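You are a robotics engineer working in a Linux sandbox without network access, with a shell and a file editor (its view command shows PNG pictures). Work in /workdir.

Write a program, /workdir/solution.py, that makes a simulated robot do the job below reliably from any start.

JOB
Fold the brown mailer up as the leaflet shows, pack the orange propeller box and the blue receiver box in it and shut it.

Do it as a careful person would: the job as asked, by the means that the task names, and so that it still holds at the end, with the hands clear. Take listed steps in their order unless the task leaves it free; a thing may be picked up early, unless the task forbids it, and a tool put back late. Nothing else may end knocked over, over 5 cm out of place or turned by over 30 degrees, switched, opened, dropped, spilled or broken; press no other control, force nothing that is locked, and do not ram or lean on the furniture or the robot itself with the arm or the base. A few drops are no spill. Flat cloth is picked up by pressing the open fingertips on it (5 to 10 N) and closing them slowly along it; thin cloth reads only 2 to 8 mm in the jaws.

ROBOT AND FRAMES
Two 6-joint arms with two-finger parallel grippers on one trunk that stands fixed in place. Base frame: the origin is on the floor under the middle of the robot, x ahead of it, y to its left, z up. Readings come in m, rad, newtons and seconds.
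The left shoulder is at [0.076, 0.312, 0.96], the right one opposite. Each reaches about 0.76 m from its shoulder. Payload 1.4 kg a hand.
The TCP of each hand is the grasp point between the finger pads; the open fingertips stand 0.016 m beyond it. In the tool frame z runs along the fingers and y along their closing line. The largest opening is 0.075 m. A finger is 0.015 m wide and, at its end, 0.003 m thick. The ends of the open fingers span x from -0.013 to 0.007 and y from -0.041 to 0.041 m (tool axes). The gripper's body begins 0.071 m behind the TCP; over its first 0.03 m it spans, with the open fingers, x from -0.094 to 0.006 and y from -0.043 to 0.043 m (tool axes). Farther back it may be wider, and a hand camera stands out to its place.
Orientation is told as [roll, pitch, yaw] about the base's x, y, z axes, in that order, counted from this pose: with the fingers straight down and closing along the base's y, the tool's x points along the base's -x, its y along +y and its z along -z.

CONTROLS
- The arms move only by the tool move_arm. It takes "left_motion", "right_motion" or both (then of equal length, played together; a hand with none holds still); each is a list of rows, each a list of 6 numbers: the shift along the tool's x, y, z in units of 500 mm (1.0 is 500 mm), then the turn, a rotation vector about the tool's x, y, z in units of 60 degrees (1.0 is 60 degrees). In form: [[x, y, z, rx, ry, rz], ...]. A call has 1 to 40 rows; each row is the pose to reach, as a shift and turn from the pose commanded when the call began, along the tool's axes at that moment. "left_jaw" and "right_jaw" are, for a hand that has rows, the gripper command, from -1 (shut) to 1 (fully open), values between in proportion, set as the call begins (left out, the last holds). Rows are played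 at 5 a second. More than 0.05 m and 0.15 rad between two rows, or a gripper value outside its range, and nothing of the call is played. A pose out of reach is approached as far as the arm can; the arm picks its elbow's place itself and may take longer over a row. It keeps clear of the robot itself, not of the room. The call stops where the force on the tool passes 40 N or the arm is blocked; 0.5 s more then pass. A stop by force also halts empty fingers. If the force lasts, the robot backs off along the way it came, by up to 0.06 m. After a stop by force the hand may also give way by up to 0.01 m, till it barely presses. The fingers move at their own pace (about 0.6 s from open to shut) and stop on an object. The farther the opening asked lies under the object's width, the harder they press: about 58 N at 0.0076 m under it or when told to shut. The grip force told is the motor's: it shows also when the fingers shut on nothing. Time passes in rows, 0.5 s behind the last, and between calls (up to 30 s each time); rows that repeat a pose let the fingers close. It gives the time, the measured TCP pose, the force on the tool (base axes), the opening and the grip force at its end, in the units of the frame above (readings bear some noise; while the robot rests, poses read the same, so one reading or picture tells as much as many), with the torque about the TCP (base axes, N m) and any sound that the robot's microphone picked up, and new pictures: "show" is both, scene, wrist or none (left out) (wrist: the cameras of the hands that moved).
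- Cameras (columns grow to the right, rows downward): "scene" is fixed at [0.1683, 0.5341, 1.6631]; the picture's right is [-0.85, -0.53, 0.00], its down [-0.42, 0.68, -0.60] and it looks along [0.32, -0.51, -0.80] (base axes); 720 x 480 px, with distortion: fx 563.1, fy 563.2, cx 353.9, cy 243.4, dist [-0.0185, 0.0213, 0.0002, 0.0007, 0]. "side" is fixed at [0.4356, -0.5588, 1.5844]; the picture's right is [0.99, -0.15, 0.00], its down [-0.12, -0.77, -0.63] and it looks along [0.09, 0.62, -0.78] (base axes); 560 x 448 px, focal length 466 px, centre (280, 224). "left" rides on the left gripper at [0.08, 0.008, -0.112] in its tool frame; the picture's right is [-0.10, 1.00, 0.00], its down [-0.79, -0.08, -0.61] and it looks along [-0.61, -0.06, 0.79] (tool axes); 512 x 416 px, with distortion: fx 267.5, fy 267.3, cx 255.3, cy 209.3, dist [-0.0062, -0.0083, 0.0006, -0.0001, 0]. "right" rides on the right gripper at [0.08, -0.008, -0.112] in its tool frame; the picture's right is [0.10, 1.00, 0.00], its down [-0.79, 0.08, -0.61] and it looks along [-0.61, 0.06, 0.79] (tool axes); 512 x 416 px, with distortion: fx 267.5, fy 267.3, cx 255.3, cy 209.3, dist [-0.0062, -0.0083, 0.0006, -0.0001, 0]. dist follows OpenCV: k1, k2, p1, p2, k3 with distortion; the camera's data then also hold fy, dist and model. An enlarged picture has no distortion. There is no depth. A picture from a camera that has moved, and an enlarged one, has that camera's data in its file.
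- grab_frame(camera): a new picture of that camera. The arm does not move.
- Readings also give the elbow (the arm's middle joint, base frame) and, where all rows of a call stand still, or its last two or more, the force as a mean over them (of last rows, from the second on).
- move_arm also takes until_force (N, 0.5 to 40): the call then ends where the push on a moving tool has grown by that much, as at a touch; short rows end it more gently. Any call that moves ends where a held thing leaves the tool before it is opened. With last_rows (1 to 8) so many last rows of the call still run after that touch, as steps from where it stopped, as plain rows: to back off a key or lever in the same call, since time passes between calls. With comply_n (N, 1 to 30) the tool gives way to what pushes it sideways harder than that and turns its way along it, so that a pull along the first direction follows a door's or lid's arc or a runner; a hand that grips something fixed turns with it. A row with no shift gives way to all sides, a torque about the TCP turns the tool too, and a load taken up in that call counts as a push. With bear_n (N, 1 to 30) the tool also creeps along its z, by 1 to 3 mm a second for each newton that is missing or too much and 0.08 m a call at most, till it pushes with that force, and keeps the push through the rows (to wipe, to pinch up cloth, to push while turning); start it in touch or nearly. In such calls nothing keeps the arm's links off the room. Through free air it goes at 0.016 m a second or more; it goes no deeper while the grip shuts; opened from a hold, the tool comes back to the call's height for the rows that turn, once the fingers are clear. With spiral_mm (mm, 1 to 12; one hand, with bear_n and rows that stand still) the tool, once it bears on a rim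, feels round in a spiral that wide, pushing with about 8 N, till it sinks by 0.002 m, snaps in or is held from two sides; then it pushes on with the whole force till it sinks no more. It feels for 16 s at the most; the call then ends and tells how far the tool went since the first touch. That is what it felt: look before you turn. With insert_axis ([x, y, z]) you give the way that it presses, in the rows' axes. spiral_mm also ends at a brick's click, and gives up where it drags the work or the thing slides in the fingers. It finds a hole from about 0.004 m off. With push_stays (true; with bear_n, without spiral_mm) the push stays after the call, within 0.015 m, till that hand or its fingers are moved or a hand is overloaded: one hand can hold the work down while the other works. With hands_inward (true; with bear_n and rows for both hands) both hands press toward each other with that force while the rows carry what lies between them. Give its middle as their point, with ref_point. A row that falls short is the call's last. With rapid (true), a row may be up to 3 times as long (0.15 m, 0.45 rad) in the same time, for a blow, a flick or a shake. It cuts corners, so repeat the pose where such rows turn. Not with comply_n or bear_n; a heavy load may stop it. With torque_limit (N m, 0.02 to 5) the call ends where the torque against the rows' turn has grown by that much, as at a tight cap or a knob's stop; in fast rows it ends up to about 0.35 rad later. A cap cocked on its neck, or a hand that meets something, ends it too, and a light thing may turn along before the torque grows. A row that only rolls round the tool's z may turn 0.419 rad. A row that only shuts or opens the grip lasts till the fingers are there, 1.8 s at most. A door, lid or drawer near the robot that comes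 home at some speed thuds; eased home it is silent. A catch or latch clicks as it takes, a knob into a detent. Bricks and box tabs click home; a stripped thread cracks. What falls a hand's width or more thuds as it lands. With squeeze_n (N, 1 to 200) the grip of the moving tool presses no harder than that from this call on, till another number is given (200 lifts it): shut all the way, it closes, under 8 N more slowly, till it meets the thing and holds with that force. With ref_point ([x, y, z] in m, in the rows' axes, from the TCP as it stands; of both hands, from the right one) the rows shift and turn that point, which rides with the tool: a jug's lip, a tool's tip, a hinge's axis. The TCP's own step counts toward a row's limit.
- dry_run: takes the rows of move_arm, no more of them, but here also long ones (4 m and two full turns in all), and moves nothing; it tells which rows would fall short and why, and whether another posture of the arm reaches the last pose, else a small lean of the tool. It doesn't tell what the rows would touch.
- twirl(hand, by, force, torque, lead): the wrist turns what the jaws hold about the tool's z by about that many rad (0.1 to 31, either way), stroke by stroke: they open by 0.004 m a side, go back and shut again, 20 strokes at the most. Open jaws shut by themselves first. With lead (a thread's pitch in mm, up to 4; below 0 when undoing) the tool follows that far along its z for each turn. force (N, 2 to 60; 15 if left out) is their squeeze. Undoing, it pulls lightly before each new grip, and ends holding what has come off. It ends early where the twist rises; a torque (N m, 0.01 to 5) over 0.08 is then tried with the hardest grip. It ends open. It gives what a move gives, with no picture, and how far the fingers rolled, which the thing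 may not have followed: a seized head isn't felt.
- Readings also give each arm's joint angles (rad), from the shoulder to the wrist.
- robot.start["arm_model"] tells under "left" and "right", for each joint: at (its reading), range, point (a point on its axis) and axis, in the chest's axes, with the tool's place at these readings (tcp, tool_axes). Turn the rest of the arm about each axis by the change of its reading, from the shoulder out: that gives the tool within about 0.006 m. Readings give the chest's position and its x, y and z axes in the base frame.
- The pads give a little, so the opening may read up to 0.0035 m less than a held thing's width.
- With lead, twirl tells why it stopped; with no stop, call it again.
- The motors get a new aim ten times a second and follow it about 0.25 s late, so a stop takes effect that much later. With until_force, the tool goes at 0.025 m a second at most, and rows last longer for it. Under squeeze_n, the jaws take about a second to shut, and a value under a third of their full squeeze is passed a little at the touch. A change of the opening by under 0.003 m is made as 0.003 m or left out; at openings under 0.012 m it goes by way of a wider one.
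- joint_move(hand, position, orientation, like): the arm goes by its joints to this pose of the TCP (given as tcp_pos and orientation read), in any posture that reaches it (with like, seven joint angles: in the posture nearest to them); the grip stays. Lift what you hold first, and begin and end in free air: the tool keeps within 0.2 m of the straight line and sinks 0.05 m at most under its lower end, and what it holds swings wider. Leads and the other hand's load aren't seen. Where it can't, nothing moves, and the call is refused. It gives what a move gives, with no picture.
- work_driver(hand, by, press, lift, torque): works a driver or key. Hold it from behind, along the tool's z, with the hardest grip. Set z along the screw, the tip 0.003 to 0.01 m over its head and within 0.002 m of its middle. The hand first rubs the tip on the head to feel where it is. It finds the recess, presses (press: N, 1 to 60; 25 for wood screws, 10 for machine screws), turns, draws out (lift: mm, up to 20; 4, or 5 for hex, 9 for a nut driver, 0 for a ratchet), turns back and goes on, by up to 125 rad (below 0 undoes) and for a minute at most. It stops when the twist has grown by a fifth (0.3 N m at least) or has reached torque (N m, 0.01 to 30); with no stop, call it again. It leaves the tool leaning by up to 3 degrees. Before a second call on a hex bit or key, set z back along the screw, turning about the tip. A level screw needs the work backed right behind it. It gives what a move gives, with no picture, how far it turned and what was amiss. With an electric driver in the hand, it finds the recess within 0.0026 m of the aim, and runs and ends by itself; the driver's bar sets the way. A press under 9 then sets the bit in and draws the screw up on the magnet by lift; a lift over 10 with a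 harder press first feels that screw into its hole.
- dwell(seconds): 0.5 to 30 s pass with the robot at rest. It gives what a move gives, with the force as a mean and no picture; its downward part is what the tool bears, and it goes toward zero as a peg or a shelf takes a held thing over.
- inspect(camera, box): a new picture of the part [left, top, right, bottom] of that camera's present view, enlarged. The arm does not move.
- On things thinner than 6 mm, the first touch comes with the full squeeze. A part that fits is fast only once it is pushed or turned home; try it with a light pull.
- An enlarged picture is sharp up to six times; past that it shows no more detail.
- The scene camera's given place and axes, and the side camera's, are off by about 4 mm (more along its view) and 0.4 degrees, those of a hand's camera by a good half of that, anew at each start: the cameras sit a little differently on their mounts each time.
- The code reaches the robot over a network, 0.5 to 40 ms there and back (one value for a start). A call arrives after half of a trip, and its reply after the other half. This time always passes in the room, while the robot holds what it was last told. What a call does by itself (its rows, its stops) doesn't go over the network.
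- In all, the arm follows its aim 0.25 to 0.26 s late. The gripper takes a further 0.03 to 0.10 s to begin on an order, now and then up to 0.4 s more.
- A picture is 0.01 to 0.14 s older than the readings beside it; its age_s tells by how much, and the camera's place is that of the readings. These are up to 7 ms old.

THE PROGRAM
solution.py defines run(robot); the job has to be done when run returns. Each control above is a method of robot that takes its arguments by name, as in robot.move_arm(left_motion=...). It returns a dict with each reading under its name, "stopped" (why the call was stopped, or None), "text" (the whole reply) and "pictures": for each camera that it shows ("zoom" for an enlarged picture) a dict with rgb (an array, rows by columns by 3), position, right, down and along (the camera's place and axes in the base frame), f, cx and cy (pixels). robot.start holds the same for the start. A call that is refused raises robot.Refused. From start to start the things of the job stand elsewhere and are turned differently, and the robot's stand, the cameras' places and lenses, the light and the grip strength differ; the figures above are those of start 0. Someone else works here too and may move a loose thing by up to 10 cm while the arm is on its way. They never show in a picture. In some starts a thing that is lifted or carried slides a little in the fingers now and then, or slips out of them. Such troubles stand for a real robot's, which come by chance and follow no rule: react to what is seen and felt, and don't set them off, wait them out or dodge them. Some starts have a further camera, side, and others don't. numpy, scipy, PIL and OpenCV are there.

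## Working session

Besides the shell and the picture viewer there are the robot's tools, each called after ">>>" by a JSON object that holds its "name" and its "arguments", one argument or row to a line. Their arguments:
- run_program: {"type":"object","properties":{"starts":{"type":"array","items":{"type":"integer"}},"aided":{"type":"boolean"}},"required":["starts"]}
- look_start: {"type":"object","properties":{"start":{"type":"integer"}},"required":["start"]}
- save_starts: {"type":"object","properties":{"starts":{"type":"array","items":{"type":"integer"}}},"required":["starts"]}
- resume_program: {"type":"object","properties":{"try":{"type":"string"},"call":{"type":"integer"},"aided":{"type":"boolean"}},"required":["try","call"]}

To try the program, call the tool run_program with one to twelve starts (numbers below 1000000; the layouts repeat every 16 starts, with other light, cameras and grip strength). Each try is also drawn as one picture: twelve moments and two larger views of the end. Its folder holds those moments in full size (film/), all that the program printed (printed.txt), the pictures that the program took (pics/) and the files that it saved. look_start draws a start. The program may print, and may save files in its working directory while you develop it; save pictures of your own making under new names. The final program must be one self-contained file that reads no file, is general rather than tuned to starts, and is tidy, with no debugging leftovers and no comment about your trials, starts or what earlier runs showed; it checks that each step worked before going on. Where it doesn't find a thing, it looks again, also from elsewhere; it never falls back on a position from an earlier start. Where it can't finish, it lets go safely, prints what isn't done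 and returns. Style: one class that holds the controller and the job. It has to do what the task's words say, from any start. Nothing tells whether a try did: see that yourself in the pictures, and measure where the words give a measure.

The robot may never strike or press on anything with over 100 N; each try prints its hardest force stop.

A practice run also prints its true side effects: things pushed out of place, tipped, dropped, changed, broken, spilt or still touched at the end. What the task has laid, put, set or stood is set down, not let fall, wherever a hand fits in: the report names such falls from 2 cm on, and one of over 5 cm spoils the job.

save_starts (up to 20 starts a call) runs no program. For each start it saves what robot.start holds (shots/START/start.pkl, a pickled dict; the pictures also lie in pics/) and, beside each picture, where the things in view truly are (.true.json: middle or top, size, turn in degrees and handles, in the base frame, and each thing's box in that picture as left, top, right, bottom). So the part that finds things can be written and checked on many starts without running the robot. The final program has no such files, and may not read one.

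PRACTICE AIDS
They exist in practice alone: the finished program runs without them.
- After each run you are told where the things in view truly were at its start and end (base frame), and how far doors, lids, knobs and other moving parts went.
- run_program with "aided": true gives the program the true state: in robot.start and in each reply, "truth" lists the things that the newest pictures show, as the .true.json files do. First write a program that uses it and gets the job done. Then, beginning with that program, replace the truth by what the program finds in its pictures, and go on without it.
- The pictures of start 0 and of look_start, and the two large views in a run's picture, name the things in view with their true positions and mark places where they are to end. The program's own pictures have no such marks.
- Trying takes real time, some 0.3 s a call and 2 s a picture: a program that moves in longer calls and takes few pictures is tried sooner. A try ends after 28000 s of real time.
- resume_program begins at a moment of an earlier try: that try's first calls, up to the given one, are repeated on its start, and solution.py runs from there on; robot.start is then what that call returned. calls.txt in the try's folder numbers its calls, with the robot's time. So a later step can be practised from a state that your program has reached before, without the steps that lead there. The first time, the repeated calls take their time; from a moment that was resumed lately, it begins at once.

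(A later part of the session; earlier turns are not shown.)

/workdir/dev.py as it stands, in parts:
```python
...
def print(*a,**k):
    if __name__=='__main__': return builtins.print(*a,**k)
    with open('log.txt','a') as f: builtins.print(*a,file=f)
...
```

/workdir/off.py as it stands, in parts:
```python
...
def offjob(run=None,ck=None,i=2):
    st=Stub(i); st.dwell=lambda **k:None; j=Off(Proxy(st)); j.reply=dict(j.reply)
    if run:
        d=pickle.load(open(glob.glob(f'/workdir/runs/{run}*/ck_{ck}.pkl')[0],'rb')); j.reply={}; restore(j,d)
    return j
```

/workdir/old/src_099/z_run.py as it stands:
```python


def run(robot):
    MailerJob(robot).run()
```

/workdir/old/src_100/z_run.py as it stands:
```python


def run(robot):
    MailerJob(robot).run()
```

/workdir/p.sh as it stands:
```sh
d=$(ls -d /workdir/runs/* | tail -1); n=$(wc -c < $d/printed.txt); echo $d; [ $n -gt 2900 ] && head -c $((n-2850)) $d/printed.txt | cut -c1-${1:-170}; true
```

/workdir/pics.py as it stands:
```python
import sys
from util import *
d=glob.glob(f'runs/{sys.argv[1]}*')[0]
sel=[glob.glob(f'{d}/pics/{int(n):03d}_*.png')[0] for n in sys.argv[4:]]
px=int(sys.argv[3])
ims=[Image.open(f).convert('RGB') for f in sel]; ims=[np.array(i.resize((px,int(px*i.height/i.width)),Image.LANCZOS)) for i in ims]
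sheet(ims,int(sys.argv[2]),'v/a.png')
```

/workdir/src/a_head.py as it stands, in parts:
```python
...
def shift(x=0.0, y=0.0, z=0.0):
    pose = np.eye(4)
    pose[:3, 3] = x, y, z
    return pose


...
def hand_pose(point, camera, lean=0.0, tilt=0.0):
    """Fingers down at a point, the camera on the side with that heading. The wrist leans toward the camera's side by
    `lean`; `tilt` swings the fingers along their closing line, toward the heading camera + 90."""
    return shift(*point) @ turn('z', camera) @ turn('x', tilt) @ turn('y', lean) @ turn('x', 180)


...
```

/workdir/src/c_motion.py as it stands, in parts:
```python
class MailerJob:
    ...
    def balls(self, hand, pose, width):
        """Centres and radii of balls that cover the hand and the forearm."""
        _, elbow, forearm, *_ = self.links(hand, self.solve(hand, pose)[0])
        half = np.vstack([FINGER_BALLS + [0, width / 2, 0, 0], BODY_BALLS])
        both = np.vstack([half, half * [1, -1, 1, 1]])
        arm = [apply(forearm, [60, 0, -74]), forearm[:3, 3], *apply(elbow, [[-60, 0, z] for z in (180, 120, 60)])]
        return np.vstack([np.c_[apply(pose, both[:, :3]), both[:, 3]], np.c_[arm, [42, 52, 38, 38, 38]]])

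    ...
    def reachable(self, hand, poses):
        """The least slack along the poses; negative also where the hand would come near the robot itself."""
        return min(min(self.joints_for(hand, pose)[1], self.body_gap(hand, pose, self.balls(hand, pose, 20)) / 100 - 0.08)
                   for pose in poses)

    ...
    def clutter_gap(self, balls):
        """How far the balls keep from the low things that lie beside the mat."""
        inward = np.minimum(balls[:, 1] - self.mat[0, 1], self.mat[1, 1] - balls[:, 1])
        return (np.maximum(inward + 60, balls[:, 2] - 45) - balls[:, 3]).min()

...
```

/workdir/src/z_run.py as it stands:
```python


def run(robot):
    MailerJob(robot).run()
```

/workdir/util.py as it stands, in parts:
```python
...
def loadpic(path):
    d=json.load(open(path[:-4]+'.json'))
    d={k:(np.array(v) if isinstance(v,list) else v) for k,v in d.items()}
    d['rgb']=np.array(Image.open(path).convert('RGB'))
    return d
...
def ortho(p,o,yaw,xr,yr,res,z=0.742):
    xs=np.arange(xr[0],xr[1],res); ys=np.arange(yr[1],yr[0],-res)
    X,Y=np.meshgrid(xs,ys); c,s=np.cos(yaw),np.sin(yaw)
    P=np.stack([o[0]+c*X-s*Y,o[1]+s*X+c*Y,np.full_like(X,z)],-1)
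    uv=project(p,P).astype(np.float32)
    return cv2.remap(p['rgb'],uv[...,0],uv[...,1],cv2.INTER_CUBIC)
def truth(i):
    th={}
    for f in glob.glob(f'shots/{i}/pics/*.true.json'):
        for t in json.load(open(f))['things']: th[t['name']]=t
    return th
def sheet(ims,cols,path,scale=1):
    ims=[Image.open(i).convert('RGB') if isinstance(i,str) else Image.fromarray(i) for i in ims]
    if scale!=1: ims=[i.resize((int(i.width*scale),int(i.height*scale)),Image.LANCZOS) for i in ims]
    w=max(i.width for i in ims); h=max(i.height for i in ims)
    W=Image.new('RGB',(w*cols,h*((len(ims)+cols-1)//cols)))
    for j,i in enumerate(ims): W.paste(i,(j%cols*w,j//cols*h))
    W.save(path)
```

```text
truly, at the start (base frame, m): brown mailer middle [0.463, -0.127, 0.741], turned -128.0 degrees; orange propeller box middle [0.339, 0.097, 0.748], turned -4.0 degrees; brown mailer inside top [0.466, -0.129, 0.742], turned -128.0 degrees; blue receiver box middle [0.401, -0.369, 0.748], turned 176.0 degrees; brown mailer right inner wall middle [0.356, -0.266, 0.741], turned to -0.0 degrees (shut 90.0, open 0.0); brown mailer right wall top middle [0.374, -0.242, 0.741], turned to -0.0 degrees (shut 90.0, open 0.0); brown mailer right outer wall middle [0.393, -0.217, 0.741], turned to -0.0 degrees (shut 90.0, open 0.0); brown mailer right front ear middle [0.337, -0.163, 0.741], turned to -0.0 degrees (shut 90.0, open 0.0); brown mailer front wall middle [0.401, -0.078, 0.741], turned to 0.0 degrees (shut 90.0, open 0.0); brown mailer right back ear middle [0.46, -0.258, 0.741], turned to 0.0 degrees (shut 90.0, open 0.0); brown mailer left front ear middle [0.466, 0.004, 0.741], turned to -0.0 degrees (shut 90.0, open 0.0); brown mailer right lid wing middle [0.529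, -0.302, 0.741], turned to 0.0 degrees (shut 90.0, open 0.0); brown mailer back wall middle [0.526, -0.176, 0.741], turned to -0.0 degrees (shut 90.0, open 0.0); brown mailer left outer wall middle [0.533, -0.036, 0.741], turned to -0.0 degrees (shut 90.0, open 0.0); brown mailer left wall top middle [0.552, -0.012, 0.741], turned to -0.0 degrees (shut 90.0, open 0.0); brown mailer lid middle [0.588, -0.223, 0.741], turned to -0.0 degrees (shut 90.0, open 0.0)
truly, at the end (base frame, m): brown mailer middle [0.414, -0.075, 0.741], turned -92.0 degrees; orange propeller box middle [0.444, -0.078, 0.75], turned -92.0 degrees; blue receiver box middle [0.401, -0.072, 0.75], turned -91.0 degrees; brown mailer right wall top middle [0.411, -0.158, 0.798], turned to 88.0 degrees (shut 90.0, open 0.0); scrap tray middle [0.469, 0.345, 0.755], turned -90.0 degrees; brown mailer right outer wall middle [0.411, -0.161, 0.77], turned to 89.5 degrees (shut 90.0, open 0.0); brown mailer right lid wing middle [0.412, -0.152, 0.775], turned to 90.5 degrees (shut 90.0, open 0.0); brown mailer right inner wall middle [0.411, -0.155, 0.77], turned to 91.2 degrees (shut 90.0, open 0.0); arm middle [0.406, 0.555, 0.763], turned -140.0 degrees; quadcopter motor middle [0.334, -0.57, 0.754], turned 30.0 degrees; brown mailer front wall middle [0.363, -0.073, 0.769], turned to 89.4 degrees (shut 90.0, open 0.0); brown mailer tuck flap middle [0.365, -0.073, 0.768], turned to 88.1 degrees (shut 90.0, open 0.0); brown mailer lid middle [0.414, -0.075, 0.796], turned to 91.5 degrees (shut 90.0, open 0.0); gold thumb nut middle [0.459, 0.546, 0.768], turned -90.0 degrees; yellow flight battery middle [0.409, -0.565, 0.75], turned -78.0 degrees; orange propeller middle [0.489, -0.565, 0.768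], turned -95.0 degrees
truly, parts that move: brown mailer right inner wall turns from 90 (shut) to 0 (open) degrees: -0 at the start, -0.7 to 108 on the way, 91.2 at the end; brown mailer right wall top turns from 90 (shut) to 0 (open) degrees: -0 at the start, -0.1 to 103.4 on the way, 88 at the end; brown mailer right outer wall turns from 90 (shut) to 0 (open) degrees: -0 at the start, -0.2 to 92.8 on the way, 89.5 at the end; brown mailer right front ear turns from 90 (shut) to 0 (open) degrees: -0 at the start, -20.1 to 146.1 on the way, 89.4 at the end; brown mailer front wall turns from 90 (shut) to 0 (open) degrees: 0 at the start, 0 to 146.5 on the way, 89.4 at the end; brown mailer right back ear turns from 90 (shut) to 0 (open) degrees: 0 at the start, -19.4 to 144.6 on the way, 89.4 at the end; brown mailer left front ear turns from 90 (shut) to 0 (open) degrees: -0 at the start, -20.1 to 147.8 on the way, 89.4 at the end; brown mailer right lid wing turns from 90 (shut) to 0 (open) degrees: 0 at the start, 0 to 153.1 on the way, 90.5 at the end

start 122: the program ran to its end; ended at 1343 s after 721 calls; force stops 0; side effects: none; picture: runs/100_start122/film.png
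truly, at the start (base frame, m): brown mailer middle [0.472, -0.019, 0.741], turned -93.0 degrees; orange propeller box middle [0.538, 0.252, 0.748], turned 76.0 degrees; brown mailer inside top [0.476, -0.019, 0.742], turned -93.0 degrees; blue receiver box middle [0.565, -0.236, 0.748], turned -60.0 degrees; quadcopter motor middle [0.384, -0.485, 0.754], turned -50.0 degrees; quadcopter motor middle [0.384, -0.42, 0.754], turned 30.0 degrees; scrap tray middle [0.519, 0.495, 0.755], turned -90.0 degrees; arm middle [0.456, 0.705, 0.763], turned -140.0 degrees; yellow flight battery middle [0.459, -0.415, 0.75], turned -78.0 degrees; gold thumb nut middle [0.509, 0.696, 0.768], turned -90.0 degrees; orange propeller middle [0.539, -0.415, 0.768], turned -95.0 degrees; top deck middle [0.509, 0.75, 0.766], turned -90.0 degrees; carbon bottom plate middle [0.509, 0.75, 0.754], turned -90.0 degrees; arm middle [0.562, 0.705, 0.763], turned -40.0 degrees; arm middle [0.456, 0.795, 0.763], turned 140.0 degrees; quadcopter frame middle [0.519, -0.656, 0.76], turned -90.0 degrees
truly, at the end (base frame, m): brown mailer middle [0.407, -0.018, 0.741], turned -92.0 degrees; orange propeller box middle [0.438, -0.018, 0.75], turned -92.0 degrees; brown mailer inside top [0.411, -0.018, 0.742], turned -92.0 degrees; blue receiver box middle [0.395, -0.014, 0.75], turned -92.0 degrees; quadcopter motor middle [0.384, -0.42, 0.754], turned 30.0 degrees; quadcopter motor middle [0.384, -0.485, 0.754], turned -50.0 degrees; yellow flight battery middle [0.459, -0.415, 0.75], turned -78.0 degrees; brown mailer right wall top middle [0.405, -0.101, 0.798], turned to 87.7 degrees (shut 90.0, open 0.0); brown mailer right outer wall middle [0.405, -0.104, 0.77], turned to 89.5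 degrees (shut 90.0, open 0.0); brown mailer right inner wall middle [0.405, -0.098, 0.77], turned to 91.6 degrees (shut 90.0, open 0.0); brown mailer right lid wing middle [0.405, -0.094, 0.775], turned to 92.6 degrees (shut 90.0, open 0.0); orange propeller middle [0.539, -0.415, 0.768], turned -95.0 degrees; brown mailer left wall top middle [0.41, 0.066, 0.798], turned to 92.2 degrees (shut 90.0, open 0.0); brown mailer left front ear middle [0.381, 0.067, 0.768], turned to 89.4 degrees (shut 90.0, open 0.0); scrap tray middle [0.519, 0.495, 0.755], turned -90.0 degrees; brown mailer left outer wall middle [0.41, 0.068, 0.77], turned to 89.5 degrees (shut 90.0, open 0.0)
truly, parts that move: brown mailer right inner wall turns from 90 (shut) to 0 (open) degrees: -0 at the start, -0.1 to 106.5 on the way, 91.6 at the end; brown mailer right front ear turns from 90 (shut) to 0 (open) degrees: -0 at the start, -14.9 to 146.3 on the way, 89.4 at the end; brown mailer right wall top turns from 90 (shut) to 0 (open) degrees: -0 at the start, -0.2 to 102.1 on the way, 87.7 at the end; brown mailer left inner wall turns from 90 (shut) to 0 (open) degrees: -0 at the start, -0.5 to 108.1 on the way, 87.1 at the end; brown mailer right outer wall turns from 90 (shut) to 0 (open) degrees: -0 at the start, -0.2 to 91.9 on the way, 89.5 at the end; brown mailer left front ear turns from 90 (shut) to 0 (open) degrees: -0 at the start, -14.9 to 146.2 on the way, 89.4 at the end; brown mailer left wall top turns from 90 (shut) to 0 (open) degrees: -0 at the start, -0.7 to 94.6 on the way, 92.2 at the end; brown mailer left back ear turns from 90 (shut) to 0 (open) degrees: 0 at the start, -14.7 to 144.9 on the way, 90.1 at the end

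start 123: the program ran to its end; ended at 1361 s after 716 calls; force stops 0; side effects: none; picture: runs/100_start123/film.png
truly, at the start (base frame, m): brown mailer middle [0.299, -0.056, 0.741], turned -106.0 degrees; orange propeller box middle [0.447, 0.141, 0.748], turned 97.0 degrees; brown mailer inside top [0.303, -0.057, 0.742], turned -106.0 degrees; blue receiver box middle [0.309, -0.406, 0.748], turned 24.0 degrees; brown mailer right inner wall middle [0.252, -0.225, 0.741], turned to -0.0 degrees (shut 90.0, open 0.0); brown mailer right wall top middle [0.26, -0.196, 0.741], turned to -0.0 degrees (shut 90.0, open 0.0); brown mailer right back ear middle [0.346, -0.179, 0.741], turned to 0.0 degrees (shut 90.0, open 0.0); brown mailer right outer wall middle [0.269, -0.166, 0.741], turned to -0.0 degrees (shut 90.0, open 0.0); brown mailer right lid wing middle [0.426, -0.194, 0.741], turned to 0.0 degrees (shut 90.0, open 0.0); brown mailer right front ear middle [0.196, -0.137, 0.741], turned to -0.0 degrees (shut 90.0, open 0.0); scrap tray middle [0.369, 0.395, 0.755], turned -90.0 degrees; brown mailer back wall middle [0.376, -0.077, 0.741], turned to -0.0 degrees (shut 90.0, open 0.0); brown mailer lid middle [0.451, -0.098, 0.741], turned to -0.0 degrees (shut 90.0, open 0.0); arm middle [0.306, 0.605, 0.763], turned -140.0 degrees; gold thumb nut middle [0.359, 0.596, 0.768], turned -90.0 degrees; brown mailer front wall middle [0.223, -0.035, 0.741], turned to 0.0 degrees (shut 90.0, open 0.0)
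truly, at the end (base frame, m): brown mailer middle [0.41, -0.04, 0.741], turned -93.0 degrees; orange propeller box middle [0.44, -0.041, 0.75], turned 87.0 degrees; brown mailer inside top [0.414, -0.04, 0.742], turned -93.0 degrees; blue receiver box middle [0.398, -0.039, 0.75], turned 87.0 degrees; scrap tray middle [0.369, 0.397, 0.755], turned -89.0 degrees; yellow flight battery middle [0.309, -0.515, 0.75], turned -78.0 degrees; orange propeller middle [0.389, -0.515, 0.768], turned -95.0 degrees; quadcopter motor middle [0.234, -0.52, 0.754], turned 30.0 degrees; brown mailer right wall top middle [0.407, -0.124, 0.798], turned to 89.2 degrees (shut 90.0, open 0.0); brown mailer right front ear middle [0.378, -0.122, 0.768], turned to 89.4 degrees (shut 90.0, open 0.0); brown mailer right outer wall middle [0.407, -0.126, 0.77], turned to 89.5 degrees (shut 90.0, open 0.0); blue propeller middle [0.444, -0.515, 0.768], turned -92.0 degrees; brown mailer right inner wall middle [0.407, -0.121, 0.77], turned to 90.1 degrees (shut 90.0, open 0.0); brown mailer right lid wing middle [0.407, -0.117, 0.775], turned to 92.1 degrees (shut 90.0, open 0.0); long peg board middle [0.444, -0.515, 0.755], turned -90.0 degrees; white aerial middle [0.499, -0.515, 0.79], turned -90.0 degrees
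truly, parts that move: brown mailer right inner wall turns from 90 (shut) to 0 (open) degrees: -0 at the start, -0 to 106.9 on the way, 90.1 at the end; brown mailer right wall top turns from 90 (shut) to 0 (open) degrees: -0 at the start, -0 to 103.8 on the way, 89.2 at the end; brown mailer right back ear turns from 90 (shut) to 0 (open) degrees: 0 at the start, -19.9 to 143.9 on the way, 89.4 at the end; brown mailer right outer wall turns from 90 (shut) to 0 (open) degrees: -0 at the start, -0.2 to 92.1 on the way, 89.5 at the end; brown mailer right lid wing turns from 90 (shut) to 0 (open) degrees: 0 at the start, 0 to 155.2 on the way, 92.1 at the end; brown mailer right front ear turns from 90 (shut) to 0 (open) degrees: -0 at the start, -21.5 to 148.2 on the way, 89.4 at the end; brown mailer back wall turns from 90 (shut) to 0 (open) degrees: -0 at the start, -0.2 to 149.3 on the way, 90.9 at the end; brown mailer lid turns from 90 (shut) to 0 (open) degrees: -0 at the start, -60 to 91.5 on the way, 91.5 at the end

start 124: the program ran to its end; ended at 1453 s after 780 calls; force stops 0; side effects: none; picture: runs/100_start124/film.png
truly, at the start (base frame, m): brown mailer middle [0.35, 0.031, 0.741], turned -78.0 degrees; orange propeller box middle [0.374, 0.308, 0.748], turned 120.0 degrees; brown mailer inside top [0.353, 0.031, 0.742], turned -78.0 degrees; blue receiver box middle [0.541, -0.143, 0.748], turned -100.0 degrees; orange propeller middle [0.439, -0.415, 0.768], turned -95.0 degrees; yellow flight battery middle [0.359, -0.415, 0.75], turned -78.0 degrees; quadcopter motor middle [0.284, -0.485, 0.754], turned -50.0 degrees; quadcopter motor middle [0.284, -0.42, 0.754], turned 30.0 degrees; blue propeller middle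 [0.494, -0.415, 0.768], turned -92.0 degrees; white aerial middle [0.549, -0.415, 0.79], turned -90.0 degrees; long peg board middle [0.494, -0.415, 0.755], turned -90.0 degrees; brown mailer left inner wall middle [0.313, 0.202, 0.741], turned to -0.0 degrees (shut 90.0, open 0.0); brown mailer left wall top middle [0.32, 0.173, 0.741], turned to -0.0 degrees (shut 90.0, open 0.0); brown mailer left outer wall middle [0.326, 0.143, 0.741], turned to -0.0 degrees (shut 90.0, open 0.0); quadcopter frame middle [0.419, -0.656, 0.76], turned -90.0 degrees; brown mailer left back ear middle [0.404, 0.15, 0.741], turned to 0.0 degrees (shut 90.0, open 0.0)
truly, at the end (base frame, m): brown mailer middle [0.401, -0.03, 0.741], turned -93.0 degrees; orange propeller box middle [0.432, -0.031, 0.75], turned 87.0 degrees; brown mailer inside top [0.405, -0.03, 0.742], turned -93.0 degrees; blue receiver box middle [0.389, -0.028, 0.75], turned -93.0 degrees; quadcopter motor middle [0.284, -0.42, 0.754], turned 30.0 degrees; yellow flight battery middle [0.359, -0.415, 0.75], turned -78.0 degrees; orange propeller middle [0.439, -0.415, 0.768], turned -95.0 degrees; quadcopter motor middle [0.284, -0.485, 0.754], turned -50.0 degrees; blue propeller middle [0.494, -0.415, 0.768], turned -92.0 degrees; scrap tray middle [0.419, 0.495, 0.755], turned -90.0 degrees; brown mailer right wall top middle [0.397, -0.113, 0.798], turned to 88.1 degrees (shut 90.0, open 0.0); long peg board middle [0.494, -0.415, 0.755], turned -90.0 degrees; brown mailer right outer wall middle [0.396, -0.115, 0.77], turned to 89.5 degrees (shut 90.0, open 0.0); brown mailer right inner wall middle [0.397, -0.11, 0.77], turned to 91.2 degrees (shut 90.0, open 0.0); brown mailer right lid wing middle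 [0.397, -0.106, 0.775], turned to 91.2 degrees (shut 90.0, open 0.0); white aerial middle [0.549, -0.415, 0.79], turned -90.0 degrees
truly, parts that move: brown mailer left inner wall turns from 90 (shut) to 0 (open) degrees: -0 at the start, -0.6 to 107.2 on the way, 91 at the end; brown mailer left wall top turns from 90 (shut) to 0 (open) degrees: -0 at the start, -0 to 97.1 on the way, 88.2 at the end; brown mailer left outer wall turns from 90 (shut) to 0 (open) degrees: -0 at the start, -0.2 to 92 on the way, 89.5 at the end; brown mailer left back ear turns from 90 (shut) to 0 (open) degrees: 0 at the start, -20.1 to 142.9 on the way, 89.5 at the end; brown mailer right inner wall turns from 90 (shut) to 0 (open) degrees: -0 at the start, -0 to 107.3 on the way, 91.2 at the end; brown mailer left lid wing turns from 90 (shut) to 0 (open) degrees: 0 at the start, 0 to 151.3 on the way, 89.8 at the end; brown mailer left front ear turns from 90 (shut) to 0 (open) degrees: -0 at the start, -24.4 to 147.4 on the way, 89.4 at the end; brown mailer back wall turns from 90 (shut) to 0 (open) degrees: -0 at the start, -0.1 to 149.3 on the way, 90.9 at the end

start 125: the program ran to its end; ended at 1335 s after 697 calls; force stops 0; side effects: none; picture: runs/100_start125/film.png
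truly, at the start (base frame, m): brown mailer middle [0.464, -0.135, 0.741], turned -177.0 degrees; orange propeller box middle [0.356, 0.14, 0.748], turned -14.0 degrees; brown mailer inside top [0.464, -0.139, 0.742], turned -177.0 degrees; blue receiver box middle [0.31, -0.366, 0.748], turned 97.0 degrees; brown mailer right back ear middle [0.362, -0.217, 0.741], turned to 0.0 degrees (shut 90.0, open 0.0); brown mailer right front ear middle [0.355, -0.062, 0.741], turned to -0.0 degrees (shut 90.0, open 0.0); brown mailer right lid wing middle [0.373, -0.298, 0.741], turned to 0.0 degrees (shut 90.0, open 0.0); brown mailer right inner wall middle [0.289, -0.143, 0.741], turned to -0.0 degrees (shut 90.0, open 0.0); brown mailer right wall top middle [0.319, -0.142, 0.741], turned to -0.0 degrees (shut 90.0, open 0.0); brown mailer right outer wall middle [0.349, -0.14, 0.741], turned to -0.0 degrees (shut 90.0, open 0.0); brown mailer back wall middle [0.468, -0.214, 0.741], turned to -0.0 degrees (shut 90.0, open 0.0); brown mailer lid middle [0.471, -0.292, 0.741], turned to -0.0 degrees (shut 90.0, open 0.0); brown mailer front wall middle [0.46, -0.056, 0.741], turned to 0.0 degrees (shut 90.0, open 0.0); brown mailer tuck flap middle [0.475, -0.368, 0.741], turned to -0.0 degrees (shut 90.0, open 0.0); brown mailer left lid wing middle [0.57, -0.289, 0.741], turned to 0.0 degrees (shut 90.0, open 0.0); brown mailer left back ear middle [0.573, -0.207, 0.741], turned to 0.0 degrees (shut 90.0, open 0.0)
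truly, at the end (base frame, m): brown mailer middle [0.412, -0.07, 0.741], turned -93.0 degrees; orange propeller box middle [0.441, -0.073, 0.75], turned -93.0 degrees; brown mailer inside top [0.416, -0.071, 0.742], turned -93.0 degrees; blue receiver box middle [0.399, -0.068, 0.75], turned 87.0 degrees; scrap tray middle [0.419, 0.345, 0.755], turned -90.0 degrees; brown mailer right wall top middle [0.407, -0.154, 0.798], turned to 89.7 degrees (shut 90.0, open 0.0); brown mailer right outer wall middle [0.407, -0.156, 0.77], turned to 89.5 degrees (shut 90.0, open 0.0); brown mailer right inner wall middle [0.407, -0.151, 0.77], turned to 89.6 degrees (shut 90.0, open 0.0); brown mailer right lid wing middle [0.407, -0.147, 0.775], turned to 93.1 degrees (shut 90.0, open 0.0); arm middle [0.356, 0.555, 0.763], turned -140.0 degrees; gold thumb nut middle [0.409, 0.546, 0.768], turned -90.0 degrees; quadcopter motor middle [0.284, -0.57, 0.754], turned 30.0 degrees; yellow flight battery middle [0.359, -0.565, 0.75], turned -78.0 degrees; brown mailer lid middle [0.412, -0.07, 0.796], turned to 91.5 degrees (shut 90.0, open 0.0); brown mailer front wall middle [0.361, -0.068, 0.769], turned to 89.4 degrees (shut 90.0, open 0.0); brown mailer tuck flap middle [0.363, -0.068, 0.768], turned to 88.1 degrees (shut 90.0, open 0.0)
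truly, parts that move: brown mailer right back ear turns from 90 (shut) to 0 (open) degrees: 0 at the start, -22.1 to 144.8 on the way, 89.4 at the end; brown mailer right front ear turns from 90 (shut) to 0 (open) degrees: -0 at the start, -15 to 145 on the way, 89.4 at the end; brown mailer right lid wing turns from 90 (shut) to 0 (open) degrees: 0 at the start, 0 to 156.8 on the way, 93.1 at the end; brown mailer right inner wall turns from 90 (shut) to 0 (open) degrees: -0 at the start, -0.1 to 110.9 on the way, 89.6 at the end; brown mailer right wall top turns from 90 (shut) to 0 (open) degrees: -0 at the start, -0 to 103.7 on the way, 89.7 at the end; brown mailer right outer wall turns from 90 (shut) to 0 (open) degrees: -0 at the start, -0.2 to 92 on the way, 89.5 at the end; brown mailer back wall turns from 90 (shut) to 0 (open) degrees: -0 at the start, -0.1 to 150 on the way, 90.9 at the end; brown mailer lid turns from 90 (shut) to 0 (open) degrees: -0 at the start, -60.5 to 91.5 on the way, 91.5 at the end

start 126: the program ran to its end; ended at 1395 s after 719 calls; force stops 0; side effects: none; picture: runs/100_start126/film.png
truly, at the start (base frame, m): brown mailer middle [0.47, -0.167, 0.741], turned -105.0 degrees; orange propeller box middle [0.652, 0.103, 0.748], turned 27.0 degrees; brown mailer inside top [0.474, -0.168, 0.742], turned -105.0 degrees; blue receiver box middle [0.472, -0.34, 0.75], turned 26.0 degrees; arm middle [0.456, 0.555, 0.763], turned -140.0 degrees; scrap tray middle [0.519, 0.345, 0.755], turned -90.0 degrees; quadcopter motor middle [0.384, -0.57, 0.754], turned 30.0 degrees; gold thumb nut middle [0.509, 0.546, 0.768], turned -90.0 degrees; quadcopter motor middle [0.384, -0.635, 0.754], turned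 -50.0 degrees; top deck middle [0.509, 0.6, 0.766], turned -90.0 degrees; arm middle [0.456, 0.645, 0.763], turned 140.0 degrees; carbon bottom plate middle [0.509, 0.6, 0.754], turned -90.0 degrees; yellow flight battery middle [0.459, -0.565, 0.75], turned -78.0 degrees; arm middle [0.562, 0.555, 0.763], turned -40.0 degrees; gold thumb nut middle [0.509, 0.654, 0.768], turned -90.0 degrees; brown mailer right inner wall middle [0.426, -0.336, 0.741], turned to -0.0 degrees (shut 90.0, open 0.0)
truly, at the end (base frame, m): brown mailer middle [0.42, -0.074, 0.741], turned -91.0 degrees; orange propeller box middle [0.445, -0.076, 0.75], turned -92.0 degrees; blue receiver box middle [0.401, -0.071, 0.75], turned 91.0 degrees; brown mailer right wall top middle [0.419, -0.158, 0.798], turned to 89.5 degrees (shut 90.0, open 0.0); scrap tray middle [0.481, 0.366, 0.755], turned -95.0 degrees; brown mailer right outer wall middle [0.419, -0.16, 0.77], turned to 89.5 degrees (shut 90.0, open 0.0); brown mailer right lid wing middle [0.419, -0.151, 0.775], turned to 90.6 degrees (shut 90.0, open 0.0); brown mailer right inner wall middle [0.419, -0.155, 0.77], turned to 89.8 degrees (shut 90.0, open 0.0); arm middle [0.456, 0.555, 0.763], turned -140.0 degrees; quadcopter motor middle [0.384, -0.57, 0.754], turned 30.0 degrees; brown mailer front wall middle [0.369, -0.073, 0.769], turned to 89.5 degrees (shut 90.0, open 0.0); brown mailer tuck flap middle [0.371, -0.073, 0.768], turned to 88.1 degrees (shut 90.0, open 0.0); brown mailer lid middle [0.42, -0.074, 0.796], turned to 91.5 degrees (shut 90.0, open 0.0); yellow flight battery middle [0.459, -0.565, 0.75], turned -78.0 degrees; gold thumb nut middle [0.509, 0.546, 0.768], turned -90.0 degrees; brown mailer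 back wall middle [0.471, -0.075, 0.77], turned to 90.9 degrees (shut 90.0, open 0.0)
truly, parts that move: brown mailer right inner wall turns from 90 (shut) to 0 (open) degrees: -0 at the start, -0.3 to 106.2 on the way, 89.8 at the end; brown mailer right front ear turns from 90 (shut) to 0 (open) degrees: -0 at the start, -11.1 to 152 on the way, 89.4 at the end; brown mailer right wall top turns from 90 (shut) to 0 (open) degrees: 0 at the start, -1.2 to 103.6 on the way, 89.5 at the end; brown mailer right outer wall turns from 90 (shut) to 0 (open) degrees: -0 at the start, -0.2 to 90.6 on the way, 89.5 at the end; brown mailer front wall turns from 90 (shut) to 0 (open) degrees: -0 at the start, -0 to 143.4 on the way, 89.5 at the end; brown mailer right back ear turns from 90 (shut) to 0 (open) degrees: 0.5 at the start, -22.2 to 146 on the way, 89.4 at the end; brown mailer back wall turns from 90 (shut) to 0 (open) degrees: 0 at the start, -0.2 to 150.1 on the way, 90.9 at the end; brown mailer left inner wall turns from 90 (shut) to 0 (open) degrees: 0 at the start, -0.8 to 108.2 on the way, 90.9 at the end
```

```bash
cd /workdir; cat > ver.py <<'EOF'
import sys
from util import *
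ims=[]
for d in sorted(glob.glob(f'runs/{sys.argv[1]}_start*')):
    fs=sorted(glob.glob(f'{d}/pics/*_right.png'),key=lambda f:int(f.split('/')[-1].split('_')[0]))
    t=open(d+'/printed.txt').read()
    if t: print(d,t)
    im=np.hstack([np.array(Image.open(fs[k]).convert('RGB').crop((150,0,365,215))) for k in(-6,-1)]).copy()
    cv2.putText(im,d.split('start')[1],(3,18),0,.6,(255,255,0),2); ims.append(im)
sheet(ims,3,'v/a.png')
EOF
python ver.py 100
```

```text
(no output)
```

View /workdir/v/a.png

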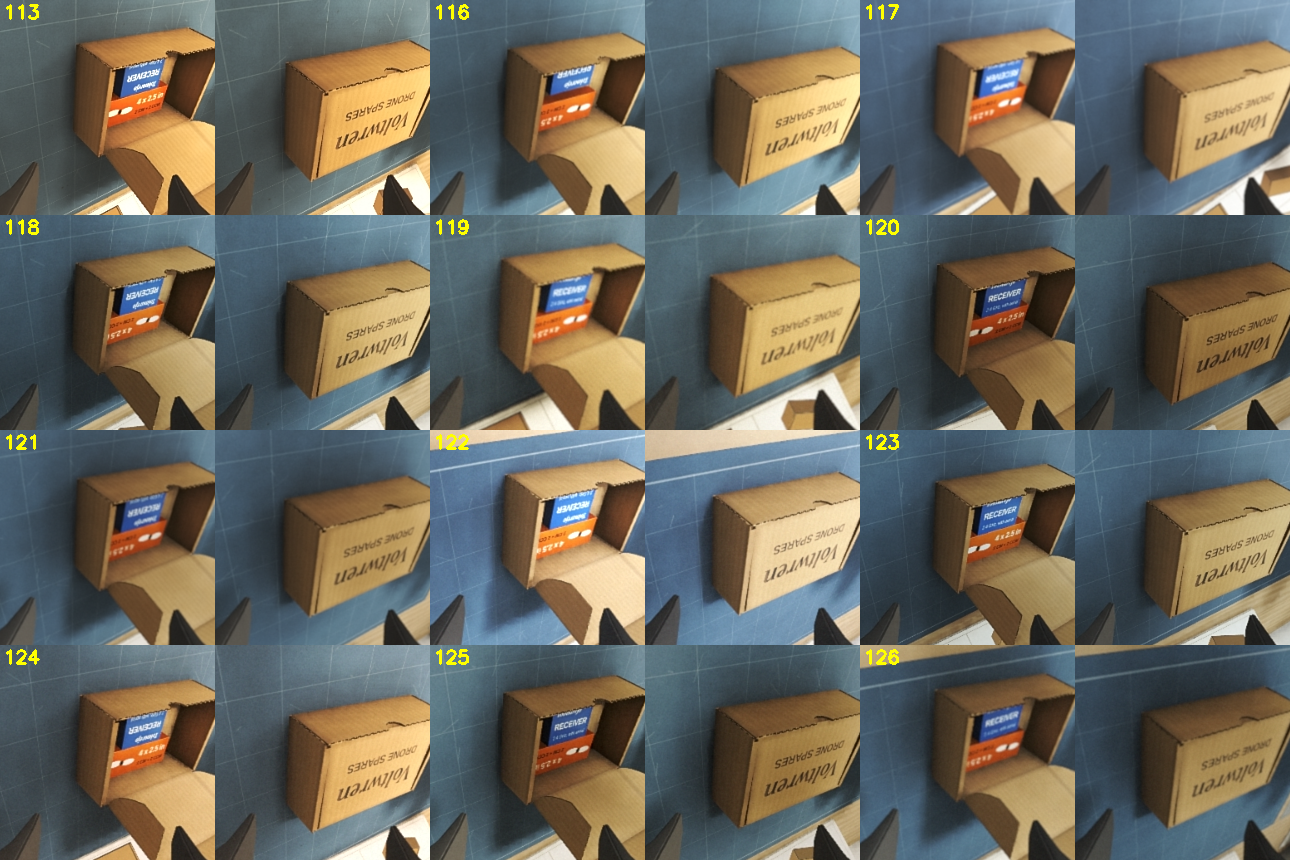

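View /workdir/runs/100_start126/film.png

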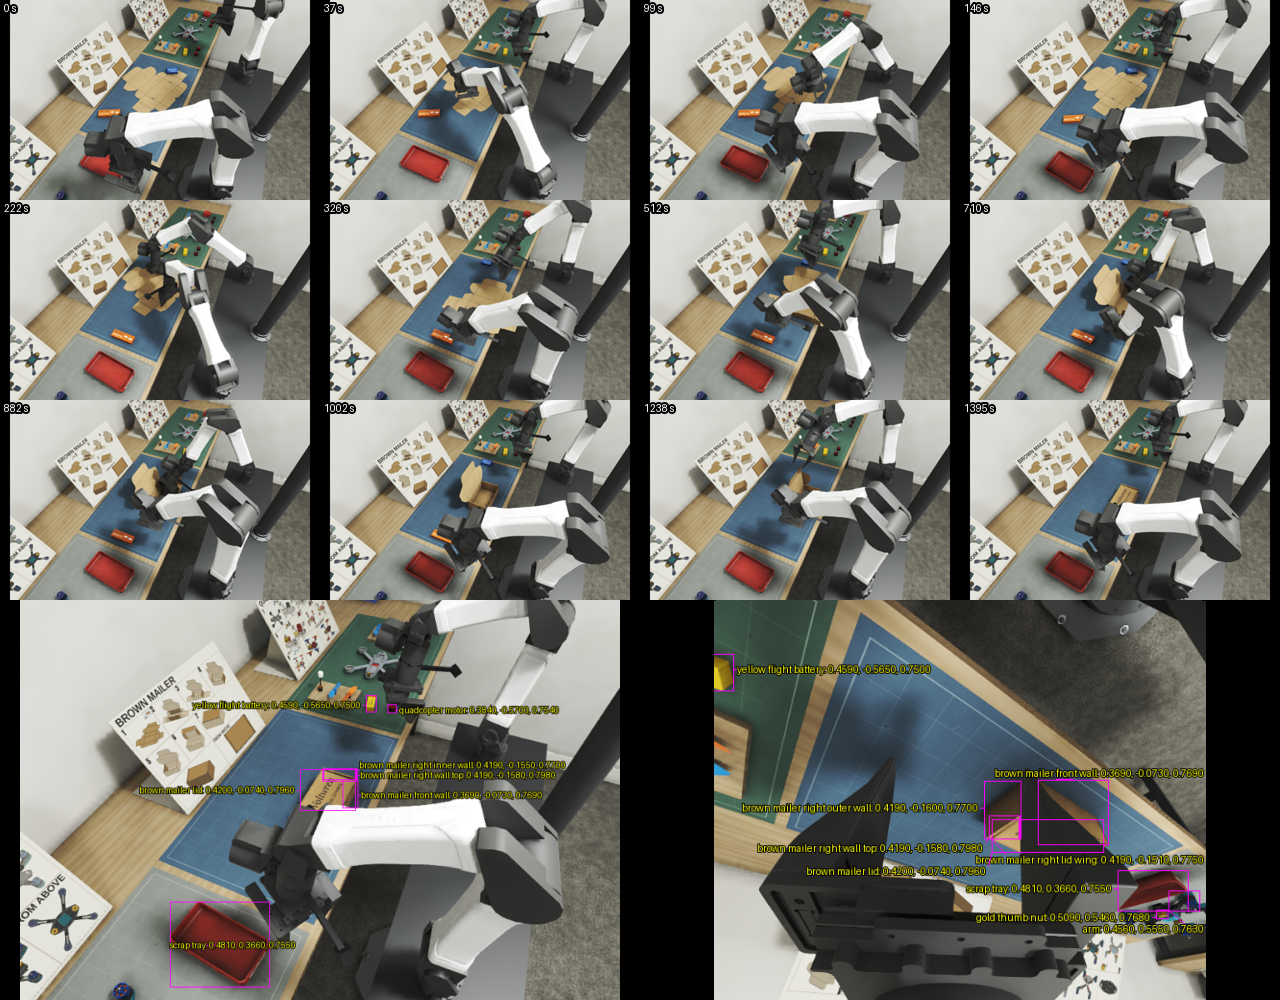

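```bash
cd /workdir && sed -n '62,125p' runs/100_start126/calls.txt | awk '{printf "%s:%s:%s ",$1,$2,substr($4,1,5)}'; echo; ls runs/100_start126/pics/*_scene.png | head -12 | xargs -n1 basename | tr '\n' ' '; echo;  ls runs/099_start110/pics/*_scene.png | head -12 | xargs -n1 basename | tr '\n' ' '; grep -h "box orange" runs/*start30/log.txt runs/*start46/log.txt runs/*start62/log.txt runs/*start14/log.txt | head -30
```

```text
62:121.5:grab_ 63:125.9:move_ 64:132.2:move_ 65:138.9:move_ 66:140.7:move_ 67:142.0:move_ 68:142.7:joint 69:145.5:move_ 70:145.5:grab_ 71:145.5:grab_ 72:145.6:grab_ 73:145.6:grab_ 74:149.9:move_ 75:155.5:move_ 76:155.5:grab_ 77:158.0:move_ 78:161.5:move_ 79:165.4:move_ 80:167.1:move_ 81:168.5:move_ 82:170.0:move_ 83:173.6:move_ 84:173.6:grab_ 85:173.6:grab_ 86:173.7:grab_ 87:173.7:grab_ 88:177.3:move_ 89:177.3:grab_ 90:177.3:grab_ 91:177.3:grab_ 92:177.4:grab_ 93:180.8:move_ 94:186.7:move_ 95:186.7:grab_ 96:191.2:move_ 97:193.6:move_ 98:196.3:move_ 99:198.0:move_ 100:199.3:move_ 101:200.8:move_ 102:207.1:move_ 103:207.1:grab_ 104:207.2:grab_ 105:207.2:grab_ 106:207.2:grab_ 107:214.1:move_ 108:214.1:grab_ 109:214.1:grab_ 110:214.2:inspe 111:214.2:inspe 112:222.4:move_ 113:229.2:move_ 114:230.8:move_ 115:232.1:move_ 116:232.8:joint 117:233.5:joint 118:239.7:move_ 119:239.7:grab_ 120:239.7:grab_ 121:239.7:inspe 122:239.8:inspe 123:246.5:move_ 124:253.2:move_ 125:255.2:move_ 
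000_scene.png 002_scene.png 068_scene.png 073_scene.png 086_scene.png 102_scene.png 107_scene.png 123_scene.png 568_scene.png 593_scene.png 
000_scene.png 002_scene.png 070_scene.png 075_scene.png 089_scene.png 105_scene.png 110_scene.png 126_scene.png 605_scene.png 634_scene.png 63 box orange 0.40 0.42 [-1.4 -1.8] 0
73 box orange 0.46 0.43 [-2.1 -2.4] 1
76 box orange 0.74 0.28 [-1.2 -1.1] 0
92 box orange 0.52 0.48 [-2.4 -3.8] 0
558 box orange 0.49 0.43 [-2.7 -3.1] 0
561 box orange 0.78 0.34 [-2.3 -2.1] 0
63 box orange 51.33 0.42 [-0.9 -2.7] -2
93 box orange 51.56 0.45 [-0.9 -2.2] 0
96 box orange 84.40 0.19 [-0.4  0.5] 1
107 box orange 54.14 0.48 [-0.7 -3.5] -1
63 box orange 50.14 0.41 [-0.8 -2.4] -1
76 box orange 50.52 0.48 [-0.9 -3. ] 0
79 box orange 80.72 0.20 [-0.8  0.1] 1
90 box orange 54.07 0.51 [ 0.7 -4.6] -1
62 box orange 62.74 0.48 [-1.8 -0.5] 0
72 box orange 65.57 0.54 [-2.2 -0.2] 0
75 box orange 12.17 0.17 [-3.6  1.1] 1
80 box orange 65.34 0.54 [-2.3 -0.3] 0
83 box orange 12.76 0.22 [-3.   0.8] 1
101 box orange 71.59 0.45 [-3.8 -0.2] 0
643 box orange 72.15 0.48 [-3.4 -0.1] 0
646 box orange 45.53 0.21 [-2.9  0.1] 0
65 box orange 41.72 0.43 [-0.3  2.2] 0
75 box orange 43.90 0.46 [-0.   2.3] 1
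78 box orange 109.05 0.18 [0.1 2.9] 1
94 box orange 37.04 0.54 [-0.1  1.6] -1
595 box orange 38.48 0.55 [0.  2.2] -1
598 box orange 101.59 0.25 [0.1 2. ] 0
64 box orange 0.53 0.50 [ 0.9 -2.8] 0
74 box orange 0.59 0.51 [ 1.  -2.8] -1
```

```bash
cd /workdir && python - <<'EOF'
from util import *
ims=[]
for r,ns in (('100_start126',(68,73,86)),('099_start110',(70,75,89))):
    for n in ns:
        im=np.array(Image.open(f'runs/{r}/pics/{n:03d}_scene.png').convert('RGB'))
        ims.append(cv2.resize(im,(450,300),interpolation=cv2.INTER_AREA))
sheet(ims,3,'v/a.png')
EOF
cat > t19.py <<'EOF'
exec(open('rp.py').read())
j=offjob(i=14); j.mat=np.array([[350.,-436],[762,236]])
for lean in (0,8,16,28,40):
  for camera in (120,90,150,65,180):
    way=[hand_pose(p,camera,lean) for p in np.linspace([652,103,18],[500-21,195+13,18],10)]
    print(lean,camera,'slack %.2f'%j.reachable('left',way+[shift(z=70)@way[-1]]),'clutter %.0f'%min(j.clutter_gap(j.balls('left',p,0)) for p in way), 'low %.0f'%min((j.balls('left',way[-1],0)[10:,2]-j.balls('left',way[-1],0)[10:,3])))
EOF
python t19.py
```

```text
0 120 slack -2.20 clutter 64 low 17
0 90 slack -1.86 clutter 78 low 17
0 150 slack -2.39 clutter 50 low 17
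0 65 slack -1.52 clutter 67 low 17
0 180 slack -2.37 clutter 43 low 17
8 120 slack -1.69 clutter 53 low 17
8 90 slack -1.63 clutter 65 low 17
8 150 slack -1.73 clutter 44 low 17
8 65 slack -1.57 clutter 55 low 17
8 180 slack -1.72 clutter 44 low 17
16 120 slack -1.20 clutter 43 low 17
16 90 slack -1.43 clutter 52 low 17
16 150 slack -1.09 clutter 43 low 17
16 65 slack -1.65 clutter 43 low 17
16 180 slack -1.11 clutter 43 low 17
28 120 slack -0.53 clutter 27 low 17
28 90 slack -1.17 clutter 27 low 17
28 150 slack -0.21 clutter 27 low 17
28 65 slack -1.84 clutter 27 low 17
28 180 slack -0.25 clutter 40 low 17
40 120 slack 0.06 clutter -2 low 17
40 90 slack -0.98 clutter -2 low 17
40 150 slack 0.54 clutter -2 low 17
40 65 slack -2.11 clutter -2 low 17
40 180 slack 0.48 clutter 40 low 17
```

View /workdir/v/a.png

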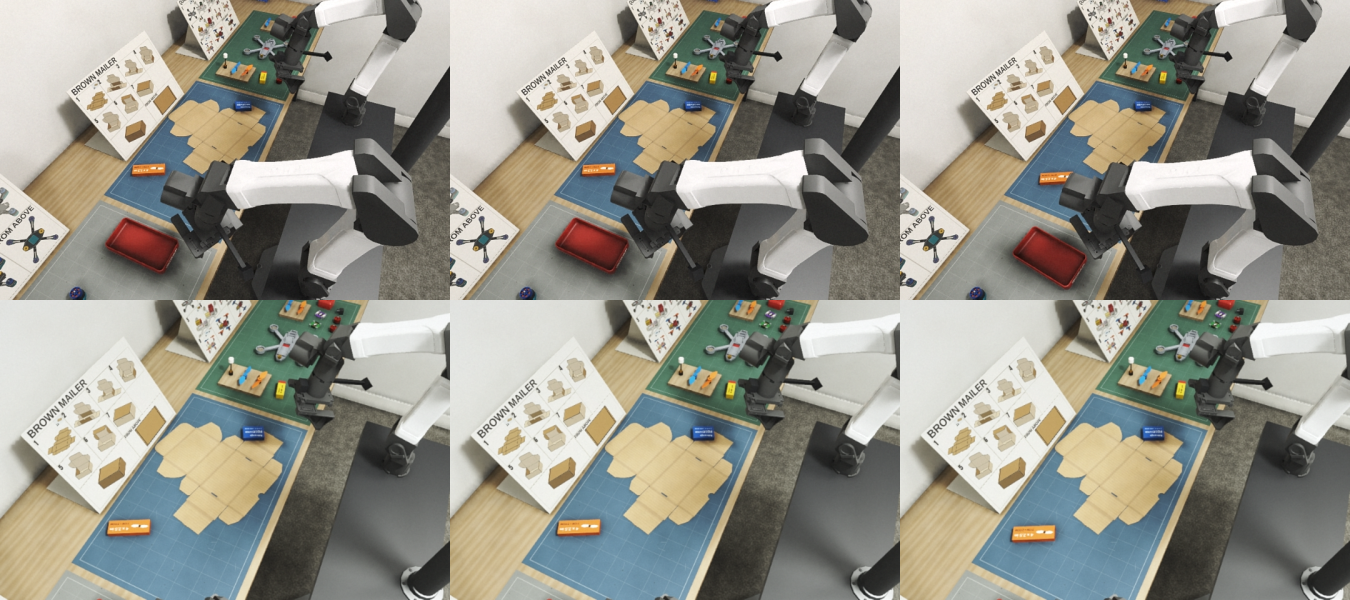

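```bash
cd /workdir && python - <<'EOF'
from util import *
t=truth(11)
for k,v in t.items():
    if 'mailer' not in k: print(k,v['centre'],v['size'],v.get('yaw'),v.get('foot_top_z'))
EOF
sed -n 40,70p off.py; ls runs/100_start123/pics/*_scene.png runs/100_start123/pics/*_side.png | xargs -n1 basename | tr '\n' ' '
```

```text
orange propeller box [0.447, 0.141, 0.748] [0.11, 0.038, 0.017] 97.0 [0.74, 0.757]
blue receiver box [0.309, -0.406, 0.748] [0.066, 0.046, 0.017] 24.0 [0.74, 0.757]
scrap tray [0.369, 0.395, 0.755] [0.1, 0.19, 0.03] -90.0 [0.74, 0.77]
arm [0.306, 0.605, 0.763] [0.119, 0.03, 0.046] -140.0 [0.74, 0.786]
gold thumb nut [0.359, 0.596, 0.768] [0.025, 0.025, 0.016] -90.0 [0.76, 0.776]
orange propeller [0.389, -0.515, 0.768] [0.102, 0.019, 0.009] -95.0 [0.764, 0.773]
    if run:
        d=pickle.load(open(glob.glob(f'/workdir/runs/{run}*/ck_{ck}.pkl')[0],'rb')); j.reply={}; restore(j,d)
    return j
000_scene.png 000_side.png 002_scene.png 003_side.png 068_scene.png 071_side.png 073_scene.png 076_side.png 090_scene.png 093_side.png 095_scene.png 098_side.png 524_scene.png 527_side.png 537_scene.png 540_side.png 567_scene.png 570_side.png 
```

```bash
cd /workdir && python - <<'EOF'
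from util import *
t=truth(0)
for k,v in t.items():
    if 'mailer' not in k: print(k,v['centre'],v['size'],v.get('yaw'),v.get('foot_top_z'))
def L(n): return cv2.cvtColor(np.array(Image.open(glob.glob(f'runs/100_start123/pics/{n:03d}_*.png')[0]).convert('RGB')),cv2.COLOR_RGB2GRAY).astype(np.float32)
for ns in ((2,68,73,90,95,524,537,567),(3,71,76,93,98,527,540,570)):
    p=loadpic(glob.glob(f'runs/100_start123/pics/{ns[0]:03d}_*.png')[0]); 
    for n in ns:
        q=loadpic(glob.glob(f'runs/100_start123/pics/{n:03d}_*.png')[0]); o=ortho(q,[.369,.395],0,[-.13,.13],[-.09,.09],.001,.765).astype(int)
        m=(o[...,0]>1.8*o[...,1])&(o[...,0]>50); r,c=np.nonzero(m); print(n,m.sum(),np.round([c.mean(),r.mean()],1) if m.sum() else '',end=' | ')
    print()
EOF
cat x.py
```

```text
orange propeller box [0.571, 0.349, 0.748] [0.11, 0.038, 0.017] -163.0 [0.74, 0.757]
blue receiver box [0.527, -0.27, 0.748] [0.066, 0.046, 0.017] 140.0 [0.74, 0.757]
arm [0.505, 0.706, 0.763] [0.119, 0.03, 0.046] -140.0 [0.74, 0.786]
2 3318 [ 72.5 121.3] | 68 3306 [ 72.5 121.3] | 73 3305 [ 72.5 121.3] | 90 3308 [ 72.7 121.4] | 95 3302 [ 72.7 121.4] | 524 3306 [ 72.6 121.4] | 537 4471 [ 98.5 133.8] | 567 3159 [ 70.9 120.3] | 
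3 6251 [137.   54.5] | 71 7855 [137.2  58.6] | 76 7858 [137.3  58.5] | 93 7940 [137.   58.8] | 98 7905 [136.9  58.7] | 527 8190 [137.9  59.2] | 540 8475 [142.4  64.3] | 570 8234 [137.6  58. ] | 
def run(robot):
    j=begin(robot); j.VERB=1; j.QUIET=1; stages(j)
```

```bash
cd /workdir && ls runs/100_start123/pics | grep png | awk -F_ '$1>515 && $1<572' | tr '\n' ' '; python pics.py 100_start123 2 600 527 540 570 543
```

```text
518_left.png 519_right.png 520_zoom.png 521_zoom.png 524_scene.png 525_right.png 526_left.png 527_side.png 530_left.png 532_left.png 533_right.png 534_zoom.png 535_zoom.png 537_scene.png 538_right.png 539_left.png 540_side.png 543_left.png 556_left.png 557_right.png 558_zoom.png 559_zoom.png 561_left.png 562_right.png 563_zoom.png 564_zoom.png 567_scene.png 568_right.png 569_left.png 570_side.png 
```

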